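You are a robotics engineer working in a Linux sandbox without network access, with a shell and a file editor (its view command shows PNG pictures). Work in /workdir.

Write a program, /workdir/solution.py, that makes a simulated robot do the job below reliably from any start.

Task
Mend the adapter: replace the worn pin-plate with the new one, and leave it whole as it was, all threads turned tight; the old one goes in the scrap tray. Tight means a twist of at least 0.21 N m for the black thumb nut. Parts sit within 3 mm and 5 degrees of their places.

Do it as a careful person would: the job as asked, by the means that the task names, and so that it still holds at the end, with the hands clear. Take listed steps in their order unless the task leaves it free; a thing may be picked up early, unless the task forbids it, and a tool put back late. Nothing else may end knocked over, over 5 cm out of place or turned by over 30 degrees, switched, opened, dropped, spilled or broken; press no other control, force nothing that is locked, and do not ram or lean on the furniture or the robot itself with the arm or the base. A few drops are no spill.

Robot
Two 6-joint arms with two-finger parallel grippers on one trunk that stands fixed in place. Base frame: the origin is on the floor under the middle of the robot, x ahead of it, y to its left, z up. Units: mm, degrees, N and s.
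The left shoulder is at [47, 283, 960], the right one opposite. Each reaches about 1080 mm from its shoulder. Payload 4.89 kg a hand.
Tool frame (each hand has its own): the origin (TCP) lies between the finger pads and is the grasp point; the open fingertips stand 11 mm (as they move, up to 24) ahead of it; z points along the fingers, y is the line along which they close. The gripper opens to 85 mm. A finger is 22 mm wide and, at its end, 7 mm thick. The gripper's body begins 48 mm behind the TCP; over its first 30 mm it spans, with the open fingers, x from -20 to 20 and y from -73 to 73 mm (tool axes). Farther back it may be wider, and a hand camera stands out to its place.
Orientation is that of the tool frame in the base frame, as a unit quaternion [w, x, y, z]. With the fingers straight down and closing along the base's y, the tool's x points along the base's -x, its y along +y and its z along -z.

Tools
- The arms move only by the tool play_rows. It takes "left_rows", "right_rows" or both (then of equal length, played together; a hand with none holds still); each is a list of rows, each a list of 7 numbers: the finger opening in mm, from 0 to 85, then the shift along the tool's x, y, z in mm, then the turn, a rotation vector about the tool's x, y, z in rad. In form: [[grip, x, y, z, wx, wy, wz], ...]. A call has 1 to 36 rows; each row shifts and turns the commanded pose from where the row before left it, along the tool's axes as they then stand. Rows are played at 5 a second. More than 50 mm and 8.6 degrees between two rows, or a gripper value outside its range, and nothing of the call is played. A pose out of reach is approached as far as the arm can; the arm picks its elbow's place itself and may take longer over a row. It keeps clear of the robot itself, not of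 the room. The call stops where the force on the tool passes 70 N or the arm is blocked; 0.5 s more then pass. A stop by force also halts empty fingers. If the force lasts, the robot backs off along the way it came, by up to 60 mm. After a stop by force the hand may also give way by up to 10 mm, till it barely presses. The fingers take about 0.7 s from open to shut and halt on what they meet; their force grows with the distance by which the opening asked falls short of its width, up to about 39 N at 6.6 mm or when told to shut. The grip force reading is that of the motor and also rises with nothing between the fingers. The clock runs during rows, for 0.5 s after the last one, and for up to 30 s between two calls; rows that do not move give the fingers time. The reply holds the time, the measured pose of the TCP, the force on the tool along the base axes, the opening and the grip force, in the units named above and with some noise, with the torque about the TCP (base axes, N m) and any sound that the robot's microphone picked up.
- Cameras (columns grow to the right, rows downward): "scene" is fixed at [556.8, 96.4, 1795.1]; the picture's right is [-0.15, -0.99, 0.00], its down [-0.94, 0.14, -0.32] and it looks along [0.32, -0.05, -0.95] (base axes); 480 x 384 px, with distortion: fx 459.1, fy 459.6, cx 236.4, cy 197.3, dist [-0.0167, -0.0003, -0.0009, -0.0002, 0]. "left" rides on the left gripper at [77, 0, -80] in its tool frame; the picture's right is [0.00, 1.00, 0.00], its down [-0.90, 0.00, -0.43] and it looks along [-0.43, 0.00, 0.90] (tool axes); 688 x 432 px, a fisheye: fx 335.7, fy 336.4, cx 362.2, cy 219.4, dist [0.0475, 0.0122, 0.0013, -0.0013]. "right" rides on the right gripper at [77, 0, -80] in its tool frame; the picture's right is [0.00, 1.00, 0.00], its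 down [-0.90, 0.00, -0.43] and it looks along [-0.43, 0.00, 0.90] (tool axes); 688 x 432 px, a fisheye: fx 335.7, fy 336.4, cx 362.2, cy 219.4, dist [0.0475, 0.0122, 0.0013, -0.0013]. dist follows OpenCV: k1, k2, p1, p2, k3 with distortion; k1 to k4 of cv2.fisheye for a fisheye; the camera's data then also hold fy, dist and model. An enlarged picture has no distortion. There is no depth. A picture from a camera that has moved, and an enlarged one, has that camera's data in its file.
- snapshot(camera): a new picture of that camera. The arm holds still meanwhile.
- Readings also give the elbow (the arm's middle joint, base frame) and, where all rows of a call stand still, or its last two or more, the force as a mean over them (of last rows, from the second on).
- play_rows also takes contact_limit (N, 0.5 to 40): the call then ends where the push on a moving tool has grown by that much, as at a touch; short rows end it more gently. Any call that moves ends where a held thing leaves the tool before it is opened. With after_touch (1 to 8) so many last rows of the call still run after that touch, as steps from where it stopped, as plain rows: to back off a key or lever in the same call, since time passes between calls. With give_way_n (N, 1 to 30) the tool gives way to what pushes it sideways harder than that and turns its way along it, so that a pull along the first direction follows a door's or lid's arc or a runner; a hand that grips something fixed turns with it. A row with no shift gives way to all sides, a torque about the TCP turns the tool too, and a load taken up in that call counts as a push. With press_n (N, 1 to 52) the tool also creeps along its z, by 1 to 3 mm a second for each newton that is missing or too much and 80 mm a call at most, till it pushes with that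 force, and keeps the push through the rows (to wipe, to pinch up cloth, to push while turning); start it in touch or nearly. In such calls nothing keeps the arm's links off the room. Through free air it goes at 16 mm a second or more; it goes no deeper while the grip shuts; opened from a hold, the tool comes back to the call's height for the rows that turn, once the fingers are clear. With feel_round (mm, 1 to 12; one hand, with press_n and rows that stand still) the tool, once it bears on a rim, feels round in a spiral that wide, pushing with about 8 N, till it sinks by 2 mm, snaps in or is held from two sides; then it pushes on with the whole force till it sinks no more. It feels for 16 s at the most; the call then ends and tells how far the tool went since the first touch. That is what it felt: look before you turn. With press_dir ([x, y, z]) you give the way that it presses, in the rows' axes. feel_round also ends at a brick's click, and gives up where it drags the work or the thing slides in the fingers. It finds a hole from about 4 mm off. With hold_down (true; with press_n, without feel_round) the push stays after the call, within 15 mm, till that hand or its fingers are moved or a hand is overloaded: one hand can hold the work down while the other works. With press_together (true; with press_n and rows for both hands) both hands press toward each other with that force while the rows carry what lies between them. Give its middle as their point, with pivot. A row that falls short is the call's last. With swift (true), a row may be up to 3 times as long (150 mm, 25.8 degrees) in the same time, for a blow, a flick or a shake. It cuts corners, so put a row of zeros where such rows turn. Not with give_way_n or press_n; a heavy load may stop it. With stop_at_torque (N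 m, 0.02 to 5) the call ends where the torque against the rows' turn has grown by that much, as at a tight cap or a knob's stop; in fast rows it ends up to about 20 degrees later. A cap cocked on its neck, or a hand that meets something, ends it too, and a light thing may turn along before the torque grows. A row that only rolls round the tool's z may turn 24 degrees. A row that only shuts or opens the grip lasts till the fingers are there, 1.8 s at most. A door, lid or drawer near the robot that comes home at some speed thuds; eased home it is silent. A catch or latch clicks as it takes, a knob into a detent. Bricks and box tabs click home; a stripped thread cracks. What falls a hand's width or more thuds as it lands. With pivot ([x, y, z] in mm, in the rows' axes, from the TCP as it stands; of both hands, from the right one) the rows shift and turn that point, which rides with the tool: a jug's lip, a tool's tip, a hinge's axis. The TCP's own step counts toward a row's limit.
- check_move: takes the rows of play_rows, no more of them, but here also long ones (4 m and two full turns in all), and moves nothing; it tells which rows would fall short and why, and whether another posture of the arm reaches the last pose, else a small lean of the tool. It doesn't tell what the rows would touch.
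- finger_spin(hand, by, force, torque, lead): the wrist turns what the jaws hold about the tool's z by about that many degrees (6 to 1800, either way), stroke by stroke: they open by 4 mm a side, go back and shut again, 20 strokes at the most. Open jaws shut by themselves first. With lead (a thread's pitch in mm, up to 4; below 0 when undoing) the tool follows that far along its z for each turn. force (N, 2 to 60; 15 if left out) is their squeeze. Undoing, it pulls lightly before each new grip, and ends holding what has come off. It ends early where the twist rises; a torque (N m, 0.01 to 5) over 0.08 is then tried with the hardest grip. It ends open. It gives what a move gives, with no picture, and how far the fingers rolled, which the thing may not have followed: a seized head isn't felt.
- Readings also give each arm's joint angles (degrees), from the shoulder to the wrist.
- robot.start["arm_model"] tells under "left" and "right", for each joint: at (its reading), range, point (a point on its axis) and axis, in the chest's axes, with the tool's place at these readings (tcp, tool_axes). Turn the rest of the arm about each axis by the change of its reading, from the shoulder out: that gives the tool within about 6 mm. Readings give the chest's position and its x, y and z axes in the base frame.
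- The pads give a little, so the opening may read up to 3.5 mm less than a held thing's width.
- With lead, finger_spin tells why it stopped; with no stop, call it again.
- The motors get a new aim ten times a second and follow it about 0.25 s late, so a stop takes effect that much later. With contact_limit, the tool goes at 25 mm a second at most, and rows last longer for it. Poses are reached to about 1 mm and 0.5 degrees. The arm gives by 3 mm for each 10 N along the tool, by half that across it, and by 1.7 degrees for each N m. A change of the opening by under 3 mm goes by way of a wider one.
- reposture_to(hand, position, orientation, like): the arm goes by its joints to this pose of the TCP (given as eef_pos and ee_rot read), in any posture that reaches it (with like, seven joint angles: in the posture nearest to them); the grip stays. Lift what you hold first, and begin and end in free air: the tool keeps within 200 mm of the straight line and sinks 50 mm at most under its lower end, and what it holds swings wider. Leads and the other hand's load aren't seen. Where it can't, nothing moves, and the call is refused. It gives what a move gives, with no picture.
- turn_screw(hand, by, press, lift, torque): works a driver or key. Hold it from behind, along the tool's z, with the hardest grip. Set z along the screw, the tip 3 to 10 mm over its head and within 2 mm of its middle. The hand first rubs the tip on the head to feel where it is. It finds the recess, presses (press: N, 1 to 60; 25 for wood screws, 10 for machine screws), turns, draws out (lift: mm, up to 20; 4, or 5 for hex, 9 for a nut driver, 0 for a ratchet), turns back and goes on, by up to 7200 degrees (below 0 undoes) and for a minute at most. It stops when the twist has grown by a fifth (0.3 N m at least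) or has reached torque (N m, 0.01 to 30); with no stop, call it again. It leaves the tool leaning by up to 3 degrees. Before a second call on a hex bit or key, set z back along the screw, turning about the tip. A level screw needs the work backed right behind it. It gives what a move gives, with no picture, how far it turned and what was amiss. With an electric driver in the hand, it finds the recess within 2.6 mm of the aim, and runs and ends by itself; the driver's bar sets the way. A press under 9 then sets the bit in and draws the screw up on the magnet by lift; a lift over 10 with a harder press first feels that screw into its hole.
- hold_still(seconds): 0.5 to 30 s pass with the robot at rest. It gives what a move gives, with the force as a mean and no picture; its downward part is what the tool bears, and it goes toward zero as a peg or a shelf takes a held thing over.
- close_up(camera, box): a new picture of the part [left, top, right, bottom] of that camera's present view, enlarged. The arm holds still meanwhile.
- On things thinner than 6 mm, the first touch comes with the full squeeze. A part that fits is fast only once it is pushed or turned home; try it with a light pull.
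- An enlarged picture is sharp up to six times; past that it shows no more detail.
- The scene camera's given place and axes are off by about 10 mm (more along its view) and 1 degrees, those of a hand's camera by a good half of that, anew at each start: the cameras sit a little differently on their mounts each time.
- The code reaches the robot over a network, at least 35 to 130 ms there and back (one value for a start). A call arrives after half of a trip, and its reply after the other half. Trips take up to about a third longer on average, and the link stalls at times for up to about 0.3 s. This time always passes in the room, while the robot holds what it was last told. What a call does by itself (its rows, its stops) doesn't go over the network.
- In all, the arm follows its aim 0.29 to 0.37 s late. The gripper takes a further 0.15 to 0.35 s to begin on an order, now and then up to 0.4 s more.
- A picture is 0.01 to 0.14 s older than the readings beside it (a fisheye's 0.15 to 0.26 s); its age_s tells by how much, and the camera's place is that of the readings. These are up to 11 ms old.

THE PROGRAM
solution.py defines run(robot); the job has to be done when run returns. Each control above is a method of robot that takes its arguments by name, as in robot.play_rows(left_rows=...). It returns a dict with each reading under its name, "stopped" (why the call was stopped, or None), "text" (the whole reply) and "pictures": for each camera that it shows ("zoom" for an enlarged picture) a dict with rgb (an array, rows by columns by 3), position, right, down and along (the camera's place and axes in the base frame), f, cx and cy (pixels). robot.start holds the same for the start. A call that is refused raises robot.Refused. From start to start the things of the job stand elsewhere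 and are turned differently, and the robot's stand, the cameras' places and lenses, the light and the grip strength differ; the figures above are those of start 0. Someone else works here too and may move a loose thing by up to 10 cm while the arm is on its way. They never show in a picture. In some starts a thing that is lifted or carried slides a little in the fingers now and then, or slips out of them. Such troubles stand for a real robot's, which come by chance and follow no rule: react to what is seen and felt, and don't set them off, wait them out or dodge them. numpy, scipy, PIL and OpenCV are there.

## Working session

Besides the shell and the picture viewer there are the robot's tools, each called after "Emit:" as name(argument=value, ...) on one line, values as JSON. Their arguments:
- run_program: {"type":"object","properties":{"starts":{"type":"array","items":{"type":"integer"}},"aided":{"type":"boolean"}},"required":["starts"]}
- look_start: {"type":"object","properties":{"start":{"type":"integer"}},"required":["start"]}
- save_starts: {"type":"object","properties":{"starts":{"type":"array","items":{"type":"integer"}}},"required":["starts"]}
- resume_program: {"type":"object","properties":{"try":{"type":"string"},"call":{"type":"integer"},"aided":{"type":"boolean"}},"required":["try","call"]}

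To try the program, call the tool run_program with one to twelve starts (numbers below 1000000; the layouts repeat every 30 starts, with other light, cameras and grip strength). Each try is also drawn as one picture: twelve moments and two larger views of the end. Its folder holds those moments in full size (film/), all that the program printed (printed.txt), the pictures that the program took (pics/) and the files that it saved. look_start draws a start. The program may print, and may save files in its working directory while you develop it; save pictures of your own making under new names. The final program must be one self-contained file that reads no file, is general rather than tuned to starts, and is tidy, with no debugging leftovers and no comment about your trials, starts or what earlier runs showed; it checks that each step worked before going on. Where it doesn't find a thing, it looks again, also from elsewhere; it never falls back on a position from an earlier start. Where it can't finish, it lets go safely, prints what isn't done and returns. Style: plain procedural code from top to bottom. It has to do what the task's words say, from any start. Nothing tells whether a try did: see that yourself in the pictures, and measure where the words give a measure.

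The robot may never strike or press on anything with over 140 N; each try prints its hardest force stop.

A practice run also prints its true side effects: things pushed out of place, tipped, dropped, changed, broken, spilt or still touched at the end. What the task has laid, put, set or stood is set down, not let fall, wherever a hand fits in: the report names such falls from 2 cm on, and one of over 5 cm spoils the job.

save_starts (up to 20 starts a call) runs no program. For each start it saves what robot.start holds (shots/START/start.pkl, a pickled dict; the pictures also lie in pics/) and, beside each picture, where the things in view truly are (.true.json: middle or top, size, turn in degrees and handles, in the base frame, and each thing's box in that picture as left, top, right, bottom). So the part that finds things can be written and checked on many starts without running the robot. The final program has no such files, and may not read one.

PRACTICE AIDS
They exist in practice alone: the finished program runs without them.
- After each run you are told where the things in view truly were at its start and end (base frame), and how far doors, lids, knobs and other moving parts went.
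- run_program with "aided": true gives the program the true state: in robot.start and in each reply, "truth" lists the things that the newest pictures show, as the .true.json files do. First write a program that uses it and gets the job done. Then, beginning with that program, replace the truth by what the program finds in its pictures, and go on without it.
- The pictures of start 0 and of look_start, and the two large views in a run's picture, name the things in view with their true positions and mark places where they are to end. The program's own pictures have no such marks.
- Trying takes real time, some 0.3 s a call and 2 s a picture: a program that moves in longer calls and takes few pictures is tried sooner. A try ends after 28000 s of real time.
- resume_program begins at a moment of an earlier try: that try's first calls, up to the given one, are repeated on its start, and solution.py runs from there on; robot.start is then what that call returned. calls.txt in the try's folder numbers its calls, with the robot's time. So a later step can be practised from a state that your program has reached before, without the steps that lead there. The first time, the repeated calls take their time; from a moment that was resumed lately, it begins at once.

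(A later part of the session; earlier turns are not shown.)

```bash
cd /workdir && wc -l src/*.py && cat src/a_geom.py src/b_vision.py
```

```text
  332 src/a_geom.py
  149 src/b_vision.py
  183 src/c_motion.py
  358 src/d_find.py
  386 src/e_handle.py
  102 src/f_job.py
 1510 total
"""Replace the worn pin-plate of the board adapter and put the old one in the scrap tray.

Things are located by fitting their outlines to pictures from the hand cameras, whose mounts
are measured first. A pose is a 4 x 4 matrix; lengths are in mm and angles in degrees.
"""
from contextlib import suppress
from functools import lru_cache
from itertools import cycle, product

import cv2
import numpy as np
from numpy.linalg import inv, norm
from scipy.ndimage import map_coordinates
from scipy.optimize import minimize
from scipy.spatial import KDTree
from scipy.spatial.transform import Rotation

WORKER, HELPER = 'left', 'right'    # the hand on the adapter's side, and that on the tray's
RESTS = {WORKER: (600, 380, 1080), HELPER: (550, -380, 1080)}
LOOKOUTS = {WORKER: ((750, 280), (750, 50), (780, 480), (640, 250)),
            HELPER: ((800, -200), (740, -20), (640, -200))}
BENCH_GUESS = 740.0      # usual bench height; the real one is measured
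POST_X = 56.0            # the posts stand this far from the adapter's middle
POST_TOP = 115.0
TRAY_FLOOR = 4.0
THREAD = 7.0             # how far a nut runs on its thread
PITCH = 1.25
ARM_LENGTH = 817.0       # upper arm and forearm together
WRIST_LINK = 100.0       # between two joints of the wrist
HAND_LENGTH = 242.0      # from the last of them to the TCP
WRIST = 167.0            # how far the wrist is rolled either way
TWIST_AIM = 0.34         # N m
TWIST_ENOUGH = 0.27      # N m: the 0.21 asked for, and the sensor's noise
CLEAR = 10.0             # kept over other things on the way
HOVER = 25.0             # the last look before a grip is taken from this much higher
FINGER_PLAY = 11.0       # the fingers open this much wider than what they take
WORK_ROOM = 400.0        # the hands work no farther than this from the adapter
MOVED = 135.0            # a thing that someone has moved is sought within this distance
GOOD_FIT = 0.6           # share of a thing's outline that a picture has to confirm
SURE_FIT = 0.7           # the same for a thing that could be anywhere

# The least and the most of hue, saturation and brightness, once the bench has its usual colour.
BENCH_COLOUR = (105, 126, 150)
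COLOURS = {'bench': ((195, 0.19, 75), (232, 0.5, 400)), 'white': ((-60, 0, 95), (300, 0.17, 400)),
           'red': ((-20, 0.42, 50), (6, 1, 400)), 'brown': ((4, 0.18, 45), (38, 0.7, 400)),
           'yellow': ((39, 0.25, 90), (70, 1, 400)), 'green': ((120, 0.22, 40), (185, 1, 400)),
           'grey': ((-60, 0, 0), (300, 0.29, 92)), 'black': ((-60, 0, 0), (300, 0.36, 68))}
DARK = ['black', 'grey']
CELL = 2.5               # the size of a cell in the map of the bench
MAP = np.dstack(np.meshgrid(np.arange(450, 1150, CELL), np.arange(-500, 800, CELL)))
UP = np.array([0.0, 0.0, 1.0])

world = {}


class Trouble(Exception):
    """A step has not worked."""


class DeadEnd(Trouble):
    """A step has not worked, and another try would be useless or unsafe."""


# ---------------------------------------------------------------- geometry

def pose(shift=(0, 0, 0), turn=(0, 0, 0)):
    """The pose with this position and this rotation vector."""
    matrix = np.eye(4)
    matrix[:3, :3] = cv2.Rodrigues(np.radians(np.array(turn, float)))[0]
    matrix[:3, 3] = shift
    return matrix


def turn_of(matrix):
    return Rotation.from_matrix(matrix[:3, :3]).as_rotvec(degrees=True)


def yaw_of(matrix):
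    return np.degrees(np.arctan2(matrix[1, 0], matrix[0, 0]))


def tilt_of(matrix):
    return np.degrees(np.arccos(np.clip(matrix[2, 2], -1, 1)))


def raised(matrix, height):
    return pose((0, 0, height)) @ matrix


def apply(matrix, points):
    return np.asarray(points, float) @ matrix[:3, :3].T + matrix[:3, 3]


def unit(vectors):
    return vectors / np.maximum(norm(vectors, axis=-1, keepdims=True), 1e-9)


def turn_between(one, other):
    """The shortest rotation vector that takes one direction to the other."""
    normal = np.cross(one, other)
    return unit(normal) * np.degrees(np.arctan2(norm(normal), np.dot(one, other)))


def agree(one, other, shift, angle):
    """Whether two poses differ by less than this shift and this angle."""
    change = inv(one) @ other
    return norm(change[:3, 3]) < shift and norm(turn_of(change)) < angle


def prism(polygon, low, high, bevel):
    """A convex solid: its corners, its face planes and points along its edges.

    Each edge point comes with the edge's direction and the normals of its two faces.
    """
    count = len(polygon)
    foot, top = np.c_[polygon, np.full(count, low)], np.c_[polygon, np.full(count, high)]
    sides = unit(np.cross(np.roll(foot, -1, 0) - foot, UP))
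    edges = []
    for i in range(count):
        j = (i + 1) % count
        for a, b, other in ((top[i], top[j], UP), (foot[i], foot[j], -UP),
                            (foot[j], top[j], sides[j])):
            steps = max(1, round(norm(b - a) / 2.5))
            edges += [(a + (b - a) * (k + 0.5) / steps, unit(b - a), sides[i], other)
                      for k in range(steps)]
    return {'corners': np.r_[foot, top], 'normals': np.r_[sides, [UP, -UP]], 'bevel': bevel,
            'offsets': np.r_[np.sum(sides * foot, 1), high, -low], 'edges': np.array(edges)}


def block(xs, ys, zs, bevel=0.3):
    (x0, x1), (y0, y1) = sorted(xs), sorted(ys)
    return prism(np.array([[x0, y0], [x1, y0], [x1, y1], [x0, y1]], float), *zs, bevel)


def circle(count):
    angles = np.arange(count) * 2 * np.pi / count
    return np.c_[np.cos(angles), np.sin(angles)]


def rod(middle, radius, zs, sides=8, bevel=0.0):
    return prism(middle + circle(sides) * radius / np.cos(np.pi / sides), *zs, bevel)


def bores(zs, *holes):
    """Points on the rims of holes given as (x, y, radius), each with the rim's direction."""
    return np.array([((x + radius * c, y + radius * s, z), (-s, c, 0))
                     for x, y, radius in holes for z in zs for c, s in circle(round(3 * radius))]
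                    ).reshape(-1, 2, 3)


# Each thing in its own frame: the origin under its middle, x toward the post with the collar.
# body: the solids that have its colours; extras: its other solids; seat: its place on the base;
# entry: the height over its seat from which it is free; holds: the pose and the size of boxes
# that the fingers can take across their y; slant: how it leans when it stands on end;
# dark: where it is black.
PIN_BLOCK = block((-68, 68), (-20, 20), (38, 50))
PIN_PLATE = {'body': [block((-70, 70), (-25, 25), (0, 12))], 'extras': [],
             'rims': bores((0, 12), (POST_X, 0, 7.0), (-POST_X, 0, 4.8)),
             'seat': (0, 0, 50), 'entry': POST_TOP - 50,
             'holds': [(pose((0, 0, 6)), (140, 50, 12))]}
NUT = {'body': [rod((0, 0), 14.6, (5, 16), 32, 0.8), rod((0, 0), 8, (0, 5), 16)], 'extras': [],
       'rims': bores((0, 16), (0, 0, 4.3)), 'colours': DARK, 'dark': [rod((0, 0), 15, (0, 16))],
       'entry': POST_TOP - 104, 'holds': [(pose((0, 0, 10.5)), (0, 29.5, 11))]}
THINGS = {
    'base': {'body': [block((-90, 90), (-57.5, 57.5), (3, 38), 2.5)],
             'extras': [PIN_BLOCK] + [rod((x, 0), 4, (50, POST_TOP)) for x in (POST_X, -POST_X)],
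             'rims': bores(()), 'colours': ['white', 'red', 'green'], 'dark': [PIN_BLOCK],
             'seat': (0, 0, 0)},
    'worn pin-plate': dict(PIN_PLATE, colours=['brown'], dark=[rod((0, 0), 18, (12, 22))]),
    'new pin-plate': dict(PIN_PLATE, colours=['yellow']),
    'guide plate': {'body': [block((-70.3, 70.3), (-27.2, 27.2), (0, 10))], 'extras': [],
                    'rims': bores((0, 10), (POST_X, 0, 6.7), (-POST_X, 0, 4.8)),
                    'colours': ['white', 'green'], 'seat': (0, 0, 62), 'entry': POST_TOP - 62,
                    'holds': [(pose((0, 0, 5)), (140, 54, 10))]},
    'board': {'body': [block((-34.1, 34.1), (-22, 22), (0, 1.6))],
              'extras': [block((-12, 12), (-13, 9), (1.6, 13.6), 0.8),
                         block((22, 30), (12, 19), (1.6, 2.8)),
                         block((-33, -26), (8, 20), (1.6, 7.6))],
              'rims': bores((0, 1.6), (28, -15.5, 2.8), (-28, -15.5, 2.8)), 'colours': ['green'],
              'seat': (0, 0, 72), 'entry': 8, 'holds': [(pose((0, -2, 7.6)), (24, 22, 12))]},
    'bridge': {'body': [block((-70, 70), (-12, 12), (22, 32), 0.6),
                        block((44, 68), (-12, 12), (0, 22), 0.6),
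                        block((-68, -44), (-12, 12), (0, 22), 0.6)], 'extras': [],
               'rims': bores((0, 32), (POST_X, 0, 5.2), (-POST_X, 0, 5.2)), 'colours': ['red'],
               'seat': (0, 0, 72), 'entry': POST_TOP - 72, 'slant': 2 / 22,
               'dark': [block((-44, 44), (-12, 12), (0, 22))],
               'holds': [(pose((0, 0, 27)), (140, 24, 10)),
                         (pose((POST_X, 0, 16), (90, 0, 0)), (24, 32, 24)),
                         (pose((-POST_X, 0, 16), (90, 0, 0)), (24, 32, 24))]},
    'first nut': dict(NUT, seat=(POST_X, 0, 104)),
    'second nut': dict(NUT, seat=(-POST_X, 0, 104)),
    'scrap tray': {'body': [block((-100, 100), (-60, 60), (0, 35), 1.5)], 'extras': [],
                   'rims': bores(()), 'colours': ['red']},
}
TRAY_SHELL = [block((-100, 100), (-60, 60), (0, TRAY_FLOOR)),
              block((-100, 100), (56, 60), (0, 35)), block((-100, 100), (-60, -56), (0, 35)),
              block((96, 100), (-60, 60), (0, 35)), block((-100, -96), (-60, 60), (0, 35))]
HAND_AND_CAMERA = [block((-45, 45), (-45, 45), (-180, -80)),
                   block((20, 110), (-30, 30), (-130, -55))]
NUTS = ('first nut', 'second nut')
AS_FOUND = ('base', 'worn pin-plate', 'guide plate', 'board', 'bridge') + NUTS
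MENDED = ('base', 'new pin-plate', 'guide plate', 'board', 'bridge') + NUTS[::-1]


def solids_of(name):
    """The solids that give a thing its outline."""
    return THINGS[name]['body'] + THINGS[name]['extras']


def matter_of(name):
    """The solids of a thing that stand in the way of a look or a finger."""
    return TRAY_SHELL if name == 'scrap tray' else solids_of(name)


def corners_of(solids):
    return np.vstack([solid['corners'] for solid in solids])


def points_on(solids):
    """Points along all edges of these solids."""
    return np.vstack([solid['edges'][:, 0] for solid in solids])


def points_of(name, at):
    return apply(at, points_on(matter_of(name)))


def middle_of(name):
    corners = corners_of(THINGS[name]['body'])
    return (corners.min(0) + corners.max(0)) / 2


def fingertip(opening):
    """How far the fingertips stand ahead of the TCP; they swing on links as they shut."""
    return np.sqrt(57.5 ** 2 - (opening / 2 - 5.5) ** 2) - 33.0


@lru_cache
def finger_solids(opening):
    tip, gap = fingertip(opening), opening / 2
    return [block((-wide, wide), (side * gap, side * (gap + thick)), zs)
            for side in (1, -1)
            for wide, thick, zs in ((11, 8, (tip - 10, tip)), (11, 15, (tip - 32, tip - 10)),
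                                    (20, max(31, 62 - gap), (-80, tip - 32)))]


def hand_solids(opening):
    return finger_solids(opening) + HAND_AND_CAMERA


def depth_in(solids, at, points):
    """How deep the points reach into solids that have this pose; below zero if they don't."""
    local = apply(inv(at), points)
    return max((solid['offsets'] - local @ solid['normals'].T).min(1).max() for solid in solids)


def shaded(points, eye, solid, grown):
    """Which points the solid, grown by that much, hides from the eye (all in its frame)."""
    room = solid['offsets'] + grown - solid['normals'] @ eye
    rate = (points - eye) @ solid['normals'].T
    crossing = room / np.where(np.abs(rate) < 1e-9, 1e-9, rate)
    enters = np.where(rate <= -1e-9, crossing, 0).max(1)
    leaves = np.where(rate > -1e-9, crossing, 1).min(1)
    return enters < np.minimum(leaves, 1)


# ---------------------------------------------------------------- where things are

def carrier_of(name):
    return 'guide plate' if name == 'board' else 'base'


def seat_of(name):
    """Where a part belongs, going by the part whose posts or pins locate it."""
    carrier = carrier_of(name)
    return world['at'][carrier] @ pose(np.subtract(THINGS[name]['seat'], THINGS[carrier]['seat']))


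def height_over(name, place):
    return world['at'][name][2, 3] - place[2, 3]


def is_mounted(name):
    """Whether a part is on its posts or pins, at whatever height."""
    if 'entry' not in THINGS[name] or carrier_of(name) not in world['at']:
        return False
    off = inv(seat_of(name)) @ world['at'][name]
    return bool(norm(off[:2, 3]) < 4 and -4 < off[2, 3] < THINGS[name]['entry'] - 1
                and tilt_of(off) < 15)


def is_seated(name):
    """Whether a part lies right down in its place; which way a round or even one points is free."""
    at, seat = world['at'][name], seat_of(name)
    yaws = {'bridge': (0, 180), **dict.fromkeys(NUTS, [yaw_of(inv(seat) @ at)])}.get(name, [0])
    return any(agree(at, seat @ pose(turn=(0, 0, yaw)), 2.5, 4) for yaw in yaws)


def lies_flat(name):
    at = world['at'][name]
    return tilt_of(at) < 4 and abs(at[2, 3] - world['bench']) < 2.5


def with_riders(name, at):
    """The poses of a thing and of all that is mounted on it, once it has this pose."""
    poses = {name: at}
    for rider, place in world['at'].items():
        if carrier_of(rider) == name and is_mounted(rider):
            poses.update(with_riders(rider, at @ inv(world['at'][name]) @ place))
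    return poses


def others_than(name):
    """The poses of all known things but this one and its riders."""
    skipped = with_riders(name, np.eye(4))
    return {other: at for other, at in world['at'].items() if other not in skipped}


def obstacles(name):
    return np.vstack([np.empty((0, 3))] + [points_of(*pair) for pair in others_than(name).items()])


def depth_round(name, points):
    """How deep the points reach into the bench or into the things round the named one."""
    return max(world['bench'] - points[:, 2].min(),
               *(depth_in(matter_of(other), at, points) for other, at in others_than(name).items()))


def overlap(name, solids, at):
    """How deep solids at this pose and what is round the named thing reach into each other."""
    return max(depth_round(name, apply(at, points_on(solids))),
               depth_in(solids, at, obstacles(name)))
# ---------------------------------------------------------------- fitting things to pictures

def camera_of(view):
    return view['tool'] @ world['mount'][view['hand']]


def project(view, points, camera=None):
    """The pixels at which the view shows these points."""
    camera = camera_of(view) if camera is None else camera
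    local = (points - camera[:3, 3]) @ camera[:3, :3]
    if view.get('model') == 'fisheye':
        aside = np.maximum(norm(local[:, :2], axis=1), 1e-9)
        angle = np.minimum(np.arctan2(aside, local[:, 2]), 1.4)
        scale = angle * np.polyval(np.r_[view['dist'][::-1], 1], angle ** 2) / aside
    else:
        scale = 1 / np.maximum(local[:, 2], 1.0)
    focal = np.array([view['f'], view.get('fy', view['f'])])
    return local[:, :2] * scale[:, None] * focal + [view['cx'], view['cy']]


def in_sight(view, points, scene):
    """Which points lie in the picture, hidden neither by the fingers nor by a solid thing."""
    eye = camera_of(view)[:3, 3]
    pixels = project(view, points)
    seen = np.all((pixels > 4) & (pixels < np.array(view['rgb'].shape[1::-1]) - 5), axis=1)
    screens = [(view['tool'], view['fingers'], 1.0)]
    screens += [(at, matter_of(name), -0.8) for name, at in scene.items()]
    for at, solids, grown in screens:
        local = apply(inv(at), np.r_[points, [eye]])
        for solid in solids:
            seen &= ~shaded(local[:-1], local[-1], solid, grown)
    return seen


def contour(view, name, scene):
    """The visible points of a thing's outline and rims, with their normals in the picture."""
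    at, rims = scene[name], THINGS[name]['rims']
    eye = apply(inv(at), camera_of(view)[:3, 3])
    points, ways = [rims[:, 0]], [rims[:, 1]]
    for solid in solids_of(name):
        point, way, one, two = solid['edges'].transpose(1, 0, 2)
        sight = eye - point
        outline = np.sum(one * sight, 1) * np.sum(two * sight, 1) < 0
        out = unit(np.cross(way, sight))
        out *= np.sign(np.sum(out * (one + two), 1))[:, None]
        inset = (one + two) / (1 + np.sum(one * two, 1))[:, None]
        points.append((point + solid['bevel'] * (out - inset))[outline])
        ways.append(way[outline])
    points, ways = np.vstack(points), np.vstack(ways)
    seen = in_sight(view, apply(at, points), scene)
    points, ahead = apply(at, points[seen]), apply(at, points[seen] + 0.1 * ways[seen])
    along = unit(project(view, ahead) - project(view, points))
    return points, along[:, ::-1] * [1, -1]


def nearest_edges(view, pixels, normals, reach):
    """How far along each normal the picture has an edge, and whether it has one at all."""
    steps = np.arange(-reach - 1.5, reach + 1.6, 0.5)
    profile = 0
    for aside in (-2, 0, 2):
        start = pixels + aside * normals[:, ::-1] * [1, -1]
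        grid = (start[:, None] + steps[:, None] * normals[:, None]).astype(np.float32)
        profile += cv2.remap(view['smooth'], grid, None, cv2.INTER_CUBIC,
                             borderMode=cv2.BORDER_REPLICATE) / 3
    slope = norm(profile[:, 2:] - profile[:, :-2], axis=2)
    before, here, after = slope[:, :-2], slope[:, 1:-1], slope[:, 2:]
    steps = steps[2:-2]
    peaks = (here >= before) & (here > after) & (here > 0.02)
    merit = peaks * here * np.exp(-(steps / reach) ** 2)
    rows, best = np.arange(len(pixels)), merit.argmax(1)
    before, here, after = before[rows, best], here[rows, best], after[rows, best]
    fine = 0.25 * (after - before) / np.maximum(2 * here - before - after, 1e-9)
    return steps[best] + np.clip(fine, -0.25, 0.25), peaks[rows, best]


def match_edges(views, names, scene, reach):
    """For each view: the outline points, their normals, the edges found and which were found."""
    matches = []
    for view in views:
        points, normals = map(np.vstack, zip(*[contour(view, name, scene) for name in names]))
        if len(points):
            pixels = project(view, points)
            offsets, found = nearest_edges(view, pixels, normals, reach)
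            matches.append((view, points, normals, pixels + offsets[:, None] * normals, found))
    return matches


def support(views, guess):
    """The share of the guessed outline that lies on edges, in the direction where it is least."""
    expected, confirmed = np.eye(2) * 2, np.zeros((2, 2))
    for _, _, normals, _, found in match_edges(views, list(guess), {**world['at'], **guess}, 2):
        expected += normals.T @ normals
        confirmed += normals[found].T @ normals[found]
    return np.linalg.eigvals(inv(expected) @ confirmed).real.min()


def fit_edges(views, guess, freedom, reaches, mount_freedom=(0,) * 6):
    """Move the guessed things, as one, till their outline lies on the pictures' edges.

    freedom says how far the first thing may be off, along and about the axes of the room or,
    if it is held, of the tool. With mount_freedom the camera's place on its hand is corrected
    as well. Edges are sought within each of the reaches in turn. Returns the new poses.
    """
    hand, first = views[0]['hand'], next(iter(guess))
    axes = turn_of(views[0]['tool']) * (world['held'].get(hand) == first)
    pivot, mount = pose(apply(guess[first], middle_of(first)), axes), world['mount'][hand]
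    spread = np.r_[freedom, mount_freedom].astype(float)
    basis = np.diag(spread)[spread > 0]
    amounts = np.zeros(len(basis))

    def changes(values):
        change = values @ basis
        return (pivot @ pose(change[:3], change[3:6]) @ inv(pivot),
                mount @ pose(change[6:9], change[9:]))

    def misses(values, matches, undo):
        shift, camera = changes(values)
        return np.concatenate([
            np.sum((project(view, apply(shift @ undo, points), view['tool'] @ camera) - edges)
                   * normals, 1)[found] for view, points, normals, edges, found in matches])

    fitted = guess
    for reach in reaches:
        undo = inv(changes(amounts)[0])
        matches = match_edges(views, list(guess), {**world['at'], **fitted}, reach)
        if not matches:
            break
        miss = misses(amounts, matches, undo)
        slopes = np.array([(misses(amounts + nudge, matches, undo) - miss) / 1e-4
                           for nudge in np.eye(len(basis)) * 1e-4])
        step = np.zeros(len(basis))
        for tolerance in np.geomspace(reach, reach / 5, 8):
            weighted = slopes / (1 + ((miss + step @ slopes) / tolerance) ** 2) ** 2 / 8
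            step = -np.linalg.solve(weighted @ slopes.T + np.eye(len(basis)),
                                    weighted @ miss + amounts)
        amounts += step
        shift, world['mount'][hand] = changes(amounts)
        fitted = {name: shift @ at for name, at in guess.items()}
    return fitted


def best_fit(view, guesses, freedom):
    """The support and the poses of whichever guess can be brought to fit the picture best."""
    fits = [fit_edges([view], guess, freedom, reaches)
            for guess in guesses for reaches in ((6, 3, 2), (28, 20, 12, 6, 3, 2))]
    return max(((support([view], fit), fit) for fit in fits), key=lambda pair: pair[0],
               default=(0, {}))
```

```bash
cd /workdir && cat src/c_motion.py src/d_find.py
```

```text
# ---------------------------------------------------------------- moving

def call(control, **arguments):
    """Use one of the robot's controls and keep the readings that it gives."""
    try:
        reply = getattr(world['robot'], control)(**arguments)
    except world['robot'].Refused as refusal:
        raise Trouble(f'{control} was refused: {refusal}') from None
    world['read'].update(reply)
    return reply


def tool_of(hand):
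    turn = Rotation.from_quat(np.roll(world['read'][hand + '_ee_rot'], -1))
    return pose(world['read'][hand + '_eef_pos'], turn.as_rotvec(degrees=True))


def downward(position, yaw, lean=(0, 0, 0)):
    """The tool's pose with the fingers down and its x turned to yaw, then leant over."""
    return pose(position, lean) @ pose(turn=(0, 0, yaw)) @ pose(turn=(180, 0, 0))


def lean_of(tool):
    return 180 - tilt_of(tool)


def shoulder_of(hand):
    return np.add(world['read']['arm_model'][hand]['point'][0], world['read']['chest position'])


def arm_heading(hand, tool):
    """The direction in which the arm stretches out for this tool pose."""
    arm = world['read']['arm_model'][hand]
    aside = np.subtract(arm['tcp'], arm['point'][0]) @ arm['axis'][1]
    x, y, _ = apply(tool, (0, 0, -HAND_LENGTH)) - shoulder_of(hand)
    return np.degrees(np.arctan2(y, x) - np.arcsin(aside / np.hypot(x, y)))


def coordinates(hand, tool):
    """The position, yaw and lean of a tool pose. The yaw jumps only where the wrist can't go."""
    lean, outward = turn_between(-UP, tool[:3, 2]), arm_heading(hand, tool)
    return np.r_[tool[:3, 3], outward + (yaw_of(pose(turn=-lean) @ tool) - outward) % 360, lean]


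def line(hand, start, end, step=40):
    """The poses on the straight way from start (left out) to end, a row apart."""
    first, last = coordinates(hand, start), coordinates(hand, end)
    way = last - first
    count = int(max(norm(way[:3]) / step, (abs(way[3]) + norm(way[4:])) / 8)) + 1
    return [downward(c[:3], c[3], c[4:]) for c in np.linspace(first, last, count + 1)[1:]]


def route(hand, end):
    """The poses on a way to end that rises, passes over what stands near it, and comes down."""
    start, name = tool_of(hand), world['held'].get(hand)
    points, step = obstacles(name), 15 if name else 30
    load = corners_of(hand_solids(world['read'][hand + '_width']))
    if name:
        load = np.r_[load, points_of(name, inv(start) @ world['at'][name])]
    way = [start] + line(hand, start, end, 30)
    floors = [points[norm(points[:, :2] - tool[:2, 3], axis=1) < 115 + 4 * lean_of(tool), 2]
              .max(initial=world['bench'] + 30) + CLEAR for tool in way]
    heights = np.array([floor - (load @ tool[2, :3]).min() for floor, tool in zip(floors, way)])
    heights = np.minimum(np.maximum.accumulate(heights), np.maximum.accumulate(heights[::-1])[::-1])
    way = [raised(tool, max(0, height - tool[2, 3])) for height, tool in zip(heights, way)]
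    across = [tool for a, b in zip(way, way[1:]) for tool in line(hand, a, b, step)]
    return (line(hand, start, way[0], step) + [way[0]] + across + [way[-1]]
            + line(hand, way[-1], end, step))


def rows_for(hand, poses):
    steps = [inv(a) @ b for a, b in zip([tool_of(hand)] + poses, poses)]
    return [np.r_[world['grip'][hand], step[:3, 3], np.radians(turn_of(step))].round(6).tolist()
            for step in steps]


def has_room(hand, name, tool, width):
    """Whether the arm can take this pose at a thing, with the wrist and the open hand clear.

    A leaning hand needs reach to spare, as it travels higher. It is not let lean out over the
    back of the bench, where unknown things stand.
    """
    across = pose(turn=(0, 0, arm_heading(hand, tool)))[:3, 1]
    wrist, inward = apply(tool, (0, 0, -HAND_LENGTH)), unit(np.cross(across, tool[:3, 2]))
    joints = wrist + WRIST_LINK * np.array([inward, inward + across, inward - across, (0, 0, 0)])
    return (norm(joints[0] + 3 * lean_of(tool) * UP - shoulder_of(hand)) < ARM_LENGTH
            and norm(turn_between(inward, tool[:3, 0])) < WRIST
            and wrist[0] < max(tool[0, 3], world['at']['base'][0, 3]) + 30
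            and depth_round(name, joints) < -62
            and overlap(name, hand_solids(width + FINGER_PLAY), tool) < -0.5)


def reaches(hand, end):
    """Whether the arm can go to this pose."""
    poses = line(hand, tool_of(hand), end)[::-5][::-1]
    return 'fall short' not in call('check_move', **{hand + '_rows': rows_for(hand, poses)})['text']


def pull_on(hand):
    """How hard the hand is drawn downward."""
    return -world['read'][hand + '_ft_force'][2]


def grips(hand):
    """Whether the fingers stand as far apart as the thing that they went for is wide."""
    return -4 < world['read'][hand + '_width'] - world['width'][hand] < 2.5


def lose(name):
    """Note that a thing and its riders have to be searched for, from where they last were."""
    for thing in with_riders(name, np.eye(4)):
        world['lost'][thing] = world['at'].pop(thing)


def follow(hand, poses, **limits):
    """Move through these poses and come to rest. Returns whether one of the limits stopped it."""
    start, rows = tool_of(hand), rows_for(hand, poses + [poses[-1]] * 2)
    for first in range(0, len(rows), 36):
        stopped = call('play_rows', **{hand + '_rows': rows[first:first + 36]}, **limits)['stopped']
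        if stopped:
            break
    if hand in world['held']:
        name = world['held'][hand]
        world['at'].update(with_riders(name, tool_of(hand) @ inv(start) @ world['at'][name]))
        if not grips(hand):
            lose(world['held'].pop(hand))
            set_grip(hand, world['width'][hand] + FINGER_PLAY)
            raise Trouble(f'the {name} has slipped out of the fingers')
    if stopped and not limits:
        raise DeadEnd(f'the {hand} arm stopped: {stopped}')
    if not limits and not agree(tool_of(hand), poses[-1], 15, 10):
        raise Trouble(f'the {hand} arm has fallen short')
    return bool(stopped)


def move(hand, end, step=40, **limits):
    return follow(hand, line(hand, tool_of(hand), end, step), **limits)


def travel(hand, end):
    follow(hand, route(hand, end))


def set_grip(hand, opening):
    world['grip'][hand] = opening
    follow(hand, [tool_of(hand)])


def align(hand, goal, within=0.45):
    """Nudge the tool till its readings agree with the goal; the joints have some play."""
    for _ in range(7):
        miss = inv(tool_of(hand)) @ goal
        if max(norm(miss[:3, 3] * [1, 1, 0.3]), norm(turn_of(miss) * [0.5, 0.5, 1])) < within:
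            break
        move(hand, goal, 10)
        if norm(world['read'][hand + '_ft_force'][:2]) > 3:
            break


def lower(hand, depth, step, force=3):
    """Go straight down by this depth, or till a touch. Returns whether there was one."""
    return move(hand, raised(tool_of(hand), -depth), step, contact_limit=force)


def feel_down(hand):
    """Push lightly down and feel round in a small spiral, till what is held sinks no more."""
    tool = tool_of(hand)
    follow(hand, [tool], press_n=4, feel_round=2.5, press_dir=(-tool[2, :3]).tolist())


def roll(hand, angle, pitch=0.0, about=(0, 0, 0), **limits):
    """Turn round a line along the tool's z, following a thread of that pitch."""
    axis = tool_of(hand) @ pose(about)
    turns = np.linspace(0, angle, int(abs(angle) / 23.9) + 2)[1:]
    return follow(hand, [axis @ pose((0, 0, pitch * turn / 360), (0, 0, turn)) @ inv(pose(about))
                         for turn in turns], **limits)


def wrist_of(hand):
    """How far the wrist is rolled from its middle, in the sense that tightens."""
    arm = world['read']['arm_model'][hand]
    sense = np.sign(np.dot(arm['axis'][-1], arm['tool_axes'][2]))
    return sense * world['read'][hand + '_joint angles'][-1]
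# ---------------------------------------------------------------- finding things

def view_from(hand, picture):
    return dict(picture, hand=hand, tool=tool_of(hand),
                fingers=finger_solids(world['read'][hand + '_width']),
                smooth=cv2.GaussianBlur(picture['rgb'].astype(np.float32) / 120, (0, 0), 0.9))


def close_view(hand, name):
    """An enlarged picture of the place where a thing is thought to be."""
    lens = dict(world['lens'][hand], hand=hand, tool=tool_of(hand))
    size = np.array(lens['rgb'].shape[1::-1])
    pixels = np.clip(project(lens, points_of(name, world['at'][name])), 0, size)
    half = size.min() / 2
    middle = np.clip((pixels.min(0) + pixels.max(0)) / 2, half, size - half)
    box = np.r_[middle - half, middle + half].round().astype(int).tolist()
    return view_from(hand, call('close_up', camera=hand, box=box)['pictures']['zoom'])


def wide_view(hand):
    """A whole picture from the hand. It also renews the map of where the bench is bare."""
    view = view_from(hand, call('snapshot', camera=hand)['pictures'][hand])
    if hand not in world['gain']:
        above_fingers = view['smooth'][:len(view['smooth']) * 2 // 3]
        world['gain'][hand] = np.float32(BENCH_COLOUR) / np.median(above_fingers, axis=(0, 1))
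    shades, seen = flatten(view, world['bench'], world['at'])
    seen = cv2.erode(np.uint8(seen), np.ones((7, 7))) > 0
    world['bare'][seen] = coloured(shades, ['bench'])[seen]
    return view


def shades_of(hand, picture):
    """Hue, saturation and brightness of a picture from this hand."""
    shades = cv2.cvtColor(picture * world['gain'][hand], cv2.COLOR_RGB2HSV)
    shades[..., 0] = (shades[..., 0] + 60) % 360 - 60
    return shades


def flatten(view, height, scene):
    """The picture laid out on the map at this height, and where it shows nothing of the scene."""
    eye = camera_of(view)[:3, 3]
    rays = np.dstack([MAP, np.full(MAP.shape[:2], height)]).reshape(-1, 3) - eye
    points = eye + rays * (eye[2] - world['bench']) / (eye[2] - height)
    pixels = project(view, points).reshape(MAP.shape).astype(np.float32)
    seen = unit(rays)[:, 2] < -0.4
    seen[seen] = in_sight(view, points[seen], scene)
    flat = cv2.remap(view['smooth'], pixels, None, cv2.INTER_LINEAR)
    return shades_of(view['hand'], flat), seen.reshape(MAP.shape[:2])


def coloured(shades, colours):
    return np.any([cv2.inRange(shades, *np.float32(COLOURS[colour])) for colour in colours], axis=0)


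def gaps_round(name, turned):
    """For the cells round a thing's middle, how far each lies from the thing, turned so."""
    outline = (points_of(name, turned @ pose(-middle_of(name)))[:, :2] / CELL).round()
    half = int(np.abs(outline).max() + 55 / CELL)
    outside = np.ones((2 * half + 1, 2 * half + 1), np.uint8)
    cv2.fillConvexPoly(outside, cv2.convexHull(outline.astype(np.int32) + half), 0)
    return cv2.distanceTransform(outside, cv2.DIST_L2, 5) * CELL


def sightings(view, name):
    """Rough poses at which the picture has a patch of the thing's colour and shape."""
    middle = middle_of(name)
    height = world['bench'] + middle[2]
    shades, seen = flatten(view, height, others_than(name))
    patches = np.float32(coloured(shades, THINGS[name]['colours']) & seen)
    ground = np.float32(np.where(seen, coloured(shades, ['bench']), 0.5)) - patches
    turns = [pose(turn=(0, 0, yaw)) for yaw in range(0, 180, 180 if name in NUTS else 5)]
    scores = []
    for turned in turns:
        gaps = gaps_round(name, turned)
        inner, ring = np.float32(gaps == 0), np.float32((gaps > 4) & (gaps < 15 + middle[2]))
        scores.append(cv2.filter2D(patches, -1, inner / inner.sum()) ** 2
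                      * (1 + cv2.filter2D(ground, -1, ring / ring.sum())))
    scores, found = np.array(scores), []
    while scores.max() > 0.2 and len(found) < 4:
        turn, row, column = np.unravel_index(scores.argmax(), scores.shape)
        found.append(pose((*MAP[row, column], height)) @ turns[turn] @ pose(-middle))
        scores[:, norm(MAP - MAP[row, column], axis=2) < 30 + 2 * middle[2]] = 0
    return found


def adopt(view, guesses, shift, angle, least):
    """Note the best of the guesses, slid and turned to fit the view. Returns whether it fits."""
    quality, fit = best_fit(view, guesses, (shift, shift, 0, 0, 0, angle))
    if quality > least:
        world['at'].update(fit)
    return quality > least


def spot(view, name):
    """Look in a whole picture for a thing that stands on the bench. Returns whether it is there."""
    places = sightings(view, name)
    if name in world['at']:
        before = world['at'][name]
        places = [at @ pose(turn=(0, 0, 180 * (at[:3, 0] @ before[:3, 0] < 0)))
                  for at in places if norm(at[:2, 3] - before[:2, 3]) < MOVED]
    return adopt(view, [with_riders(name, at) for at in places], 15, 8, SURE_FIT)


def confirm(hand, name):
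    """Measure a thing that should lie where it was last seen. Returns whether it does."""
    either_way = name not in NUTS + ('base', 'bridge', 'scrap tray') and not is_mounted(name)
    guesses = [with_riders(name, world['at'][name] @ pose(turn=(0, 0, yaw)))
               for yaw in ((0, 180) if either_way else (0,))]
    return adopt(close_view(hand, name), guesses, 8, 5, GOOD_FIT)


def lookouts(hand):
    return [downward((x, y, world['bench'] + 290), 180) for x, y in LOOKOUTS[hand]]


def find(hand, name):
    """Locate a thing: where it was last seen, else anywhere in sight, else from elsewhere."""
    known = name in world['at']
    if known and confirm(hand, name):
        return
    if not known or lies_flat(name):
        for lookout in [tool_of(hand)] * known + lookouts(hand):
            travel(hand, lookout)
            if spot(wide_view(hand), name):
                return
    if known and 'holds' in THINGS[name]:
        lose(name)
    raise Trouble(f'the {name} is not to be seen')


def is_still_there(hand, name):
    """Locate a thing anew. Returns whether it is as near to the hand as it was thought to be."""
    before = inv(tool_of(hand)) @ world['at'][name]
    find(hand, name)
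    return agree(before, inv(tool_of(hand)) @ world['at'][name], 8, 15)


def hover(hand, names, place):
    """Go to the tool pose that place() gives, till a look at these things bears it out."""
    for _ in range(5):
        travel(hand, place())
        if all(is_still_there(hand, name) for name in names):
            return
    raise Trouble(f'the hand does not get over the {names[-1]}')


def look_at_adapter():
    hover(WORKER, ['base'], lambda: downward(apply(world['at']['base'], (0, 0, 190)), 180))


def calibrate(hand, names):
    """Find these things, stacked as one, and measure the camera's mount on views all round them."""
    def stack(at):
        return {name: at @ pose(np.subtract(THINGS[name]['seat'], THINGS[first]['seat']))
                for name in names}

    first, given, play = names[0], world['mount'][hand], (6, 6, 6, 1, 1, 1)
    for lookout in lookouts(hand) * 2:
        travel(hand, lookout)
        view = wide_view(hand)
        quality, fit = best_fit(view, map(stack, sightings(view, first)), (15, 15, 6, 0, 0, 8))
        if quality < GOOD_FIT - 0.2:
            continue
        at = raised(fit[first], world['bench'] - fit[first][2, 3])
        world['at'].update(stack(at))
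        wide, close = [view], []
        for yaw, lean in ((90, 0), (180, 0), (180, 30), (270, 0)):
            middle = np.mean([place[:3, 3] for place in stack(at).values()], axis=0)
            travel(hand, downward(middle, yaw) @ pose(turn=(0, -lean, 0)) @ pose((0, 0, -124)))
            wide.append(view_from(hand, call('snapshot', camera=hand)['pictures'][hand]))
            at = fit_edges(wide, stack(at), (20, 20, 0, 0, 0, 5), (40, 24, 16, 8, 4), play)[first]
            world['at'].update(stack(at))
            close.append(close_view(hand, first))
        fit = max(stack(at), stack(at @ pose(turn=(0, 0, 180))), key=lambda way: support(close, way))
        fit = fit_edges(close, fit, (20, 20, 3 * (hand == WORKER), 0, 0, 10), (6, 4, 3, 2), play)
        if min(support([view], fit) for view in close) > GOOD_FIT:
            world['at'].update(fit)
            world['bench'] = fit[first][2, 3]
            return
        world['mount'][hand] = given
    raise Trouble(f'the {first} is not to be seen')


def free_cells(name, turned, hands, margin):
    """Where the thing, turned so, has this much bare bench round it and these hands reach it."""
    taken = cv2.morphologyEx(np.float32(~world['bare']), cv2.MORPH_OPEN, np.ones((3, 3)))
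    for other, at in others_than(name).items():
        cells = ((points_of(other, at)[:, :2] - MAP[0, 0]) / CELL).round().astype(np.int32)
        cv2.fillConvexPoly(taken, cv2.convexHull(cells), 1)
    free = cv2.filter2D(taken, -1, np.float32(gaps_round(name, turned) < margin)) < 5
    free &= np.abs(MAP[..., 1] - world['at']['base'][1, 3]) < WORK_ROOM
    for hand in hands:
        free &= norm(MAP - shoulder_of(hand)[:2], axis=2) < 865
    return free


# ---------------------------------------------------------------- finding what has fallen

def silhouette(view, solids, at):
    """The pixels that solids at this pose cover."""
    mask = np.zeros(view['rgb'].shape[:2], np.uint8)
    for solid in solids:
        outline = project(view, apply(at, points_on([solid]))).round().astype(np.int32)
        cv2.fillConvexPoly(mask, cv2.convexHull(outline), 1)
    return mask


def signs_of(view, name):
    """How much each pixel speaks for the thing, from -1 to 1.

    Its colour tells little where a known thing has that too, or in a patch that runs out of
    the picture. Another colour tells little where the thing may be hidden.
    """
    shades = shades_of(view['hand'], view['smooth'])
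    own = coloured(shades, THINGS[name]['colours'])
    patches = cv2.connectedComponents(np.uint8(own), connectivity=4)[1]
    shared = np.isin(patches, np.append(patches[[0, -1]], patches[:, [0, -1]]))
    screened = fingers = silhouette(view, view['fingers'], view['tool']) > 0
    for other, at in sorted(world['at'].items(), key=lambda pair: pair[1][2, 3]):
        covered, dark = (cv2.dilate(silhouette(view, solids, at), None, iterations=2) > 0
                         for solids in (solids_of(other), THINGS[other].get('dark', [])))
        shared[covered] = coloured(shades, THINGS[other]['colours'][:1])[covered]
        shared |= (dark | fingers) & coloured(shades, DARK)
        screened = screened | covered
    signs = np.float32(np.where(own, 1 - 0.95 * shared, 0.4 * screened - 0.6))
    return cv2.GaussianBlur(signs, (0, 0), 1.0)


def colour_evidence(views, name, at):
    """The sum of the signs in the pixels that a thing at this pose would cover."""
    masks = [silhouette(view, THINGS[name]['body'], at) for view in views]
    return sum(cv2.mean(view['signs'], mask)[0] * cv2.countNonZero(mask)
               for view, mask in zip(views, masks))


def edge_evidence(views, name, at):
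    """For each point of the outline of a thing at this pose, how well it lies on an edge."""
    matches = match_edges(views, [name], {**world['at'], name: at}, 2)
    return np.hstack([0] + [found * np.exp(-norm(project(view, points) - edges, axis=1) ** 2)
                            for view, points, _, edges, found in matches])


def likely_pose(views, name, place, lie, tumbled):
    """The pose near a place at which a thing, rolled by this angle, best matches the colours."""
    def placed(values):
        return (pose(values[:3], values[5] * UP) @ pose(turn=(0, values[4] * tumbled, 0))
                @ pose(turn=(lie + values[3] * tumbled, 0, 0)) @ pose(-middle_of(name)))

    def loss(values):
        return -colour_evidence(views, name, placed(values))

    random = np.random.default_rng(lie)
    middles = random.uniform((-150, -150, 0), (150, 150, POST_TOP + 20), (100000, 3))
    middles += (*place, world['bench'])
    signs = sum(map_coordinates(view['signs'], project(view, middles).T[::-1], order=0)
                for view in views)
    middles = middles[np.argsort(-random.normal(signs, 0.3))[:150]]
    best = min(np.c_[middles, random.uniform(-1, 1, middles.shape) * (30, 40, 180)], key=loss)
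    for step in (15, 5):
        options = {'initial_simplex': np.r_[[best], best + step * np.eye(6)], 'maxfev': 150}
        best = minimize(loss, best, method='Nelder-Mead', options=options).x
    return placed(best)


def refined(views, name, at, tilt):
    """The pose near this one that fits the edges, if it may tilt by about this much."""
    return fit_edges(views, {name: at}, (10, 10, 10, tilt, tilt, 10), (10, 6, 4, 3, 2))[name]


def possible_poses(views, name, place):
    """Poses that fit the views: on the thing's posts, or near a place, on any side or tumbled."""
    for height in np.arange(0, THINGS[name]['entry'] + 2, 7):
        yield refined(views, name, seat_of(name) @ pose(height * UP), 5 * (height > 0))
    for lie, tumbled in product((0, 90, 180, 270), (False, True)):
        rough = likely_pose(views, name, place, lie, tumbled)
        drop = points_of(name, rough)[:, 2].min() - world['bench']
        for yaw, height in product((0, 180), (0,) if tumbled else (0, -drop)):
            yield refined(views, name, raised(rough, height) @ pose(turn=yaw * UP), 10 * tumbled)


def levelled(name, at):
    """The pose with the thing exactly on one of its sides, if it is nearly so.

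    A plate's outline is the same from both sides; it is taken to lie right way up.
    """
    if 'plate' in name and tilt_of(at) > 100:
        at = at @ pose(2 * middle_of(name), (180, 0, 0))
    nearest = max(np.r_[at[:3, :3].T, -at[:3, :3].T], key=lambda axis: axis[2])
    middle = apply(at, middle_of(name))
    level = pose(middle, turn_between(nearest, UP)) @ pose(-middle) @ at
    return level if np.abs(points_of(name, level) - points_of(name, at)).max() < 2.5 else at


def unrest(name, at):
    """How far a thing at this pose would float, or sink into what is round it."""
    return max(depth_round(name, points_of(name, at)), -overlap(name, solids_of(name), at))


def recognise(views, name, place):
    """The pose in which the views show a thing near a place, or None."""
    def merit(at):
        return (max(colour_evidence(views, name, at), 0) * sum(edge_evidence(views, name, at) - 0.4)
                * np.interp(unrest(name, at), (1.5, 5.5, 60), (1, 0.7, 0.2)))

    views = [dict(view, signs=signs_of(view, name)) for view in views]
    at = max(possible_poses(views, name, place), key=merit)
    pivot = pose(THINGS[name]['holds'][-1][0][2, 3] * UP)
    nudges = [pose(*nudge) for nudge in np.random.default_rng(0).normal(0, 5, (60, 2, 3))]
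    for change in nudges + [pose(turn=turn) for turn in 180 * np.eye(3)]:
        at = max(at, refined(views, name, at @ pivot @ change @ inv(pivot), 10), key=merit)
    if (colour_evidence(views, name, at) < 400 or edge_evidence(views, name, at).mean() < 0.5
            or unrest(name, at) > 20):
        return None
    return levelled(name, at)


def views_round(hand, place):
    """Pictures of a place from several sides."""
    views, base = [], world['at']['base'][:2, 3]
    middle = np.clip(place, base - (WORK_ROOM, WORK_ROOM - 100), base + (40, WORK_ROOM - 100))
    world['grip'][hand] = 85
    for offset in ((-30, 0), (-40, 120), (-140, 0), (-40, -120)):
        tool = downward((*(middle + offset), world['bench'] + 170), 180)
        if reaches(hand, tool):
            travel(hand, tool)
            views.append(wide_view(hand))
    return views


def note_found(views, name, at):
    """Note where a lost thing is. A board on its pins also shows how the plate under it lies."""
    del world['lost'][name]
    world['at'][name], carrier = at, carrier_of(name)
    if name == 'board':
        under = refined(views, carrier, at @ inv(seat_of(name)) @ world['at'][carrier], 5)
        if edge_evidence(views, carrier, under).mean() > 0.6:
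            world['at'][carrier] = levelled(carrier, under)
    if is_seated(name):
        world['at'][name] = seat_of(name)


def search(hand, name):
    """Find a lost thing: under where it was last, else wherever something looks like it."""
    def places():
        yield world['lost'][name][:2, 3]
        for lookout in lookouts(hand):
            travel(hand, lookout)
            for at in sightings(wide_view(hand), name):
                if np.all(np.abs(at - world['at']['base'])[:2, 3] < (250, WORK_ROOM + 80)):
                    yield at[:2, 3]

    for place in places():
        views = views_round(hand, place)
        at = recognise(views, name, place) if len(views) > 1 else None
        if at is not None:
            note_found(views, name, at)
            return
    raise DeadEnd(f'the {name} is nowhere to be seen')
```

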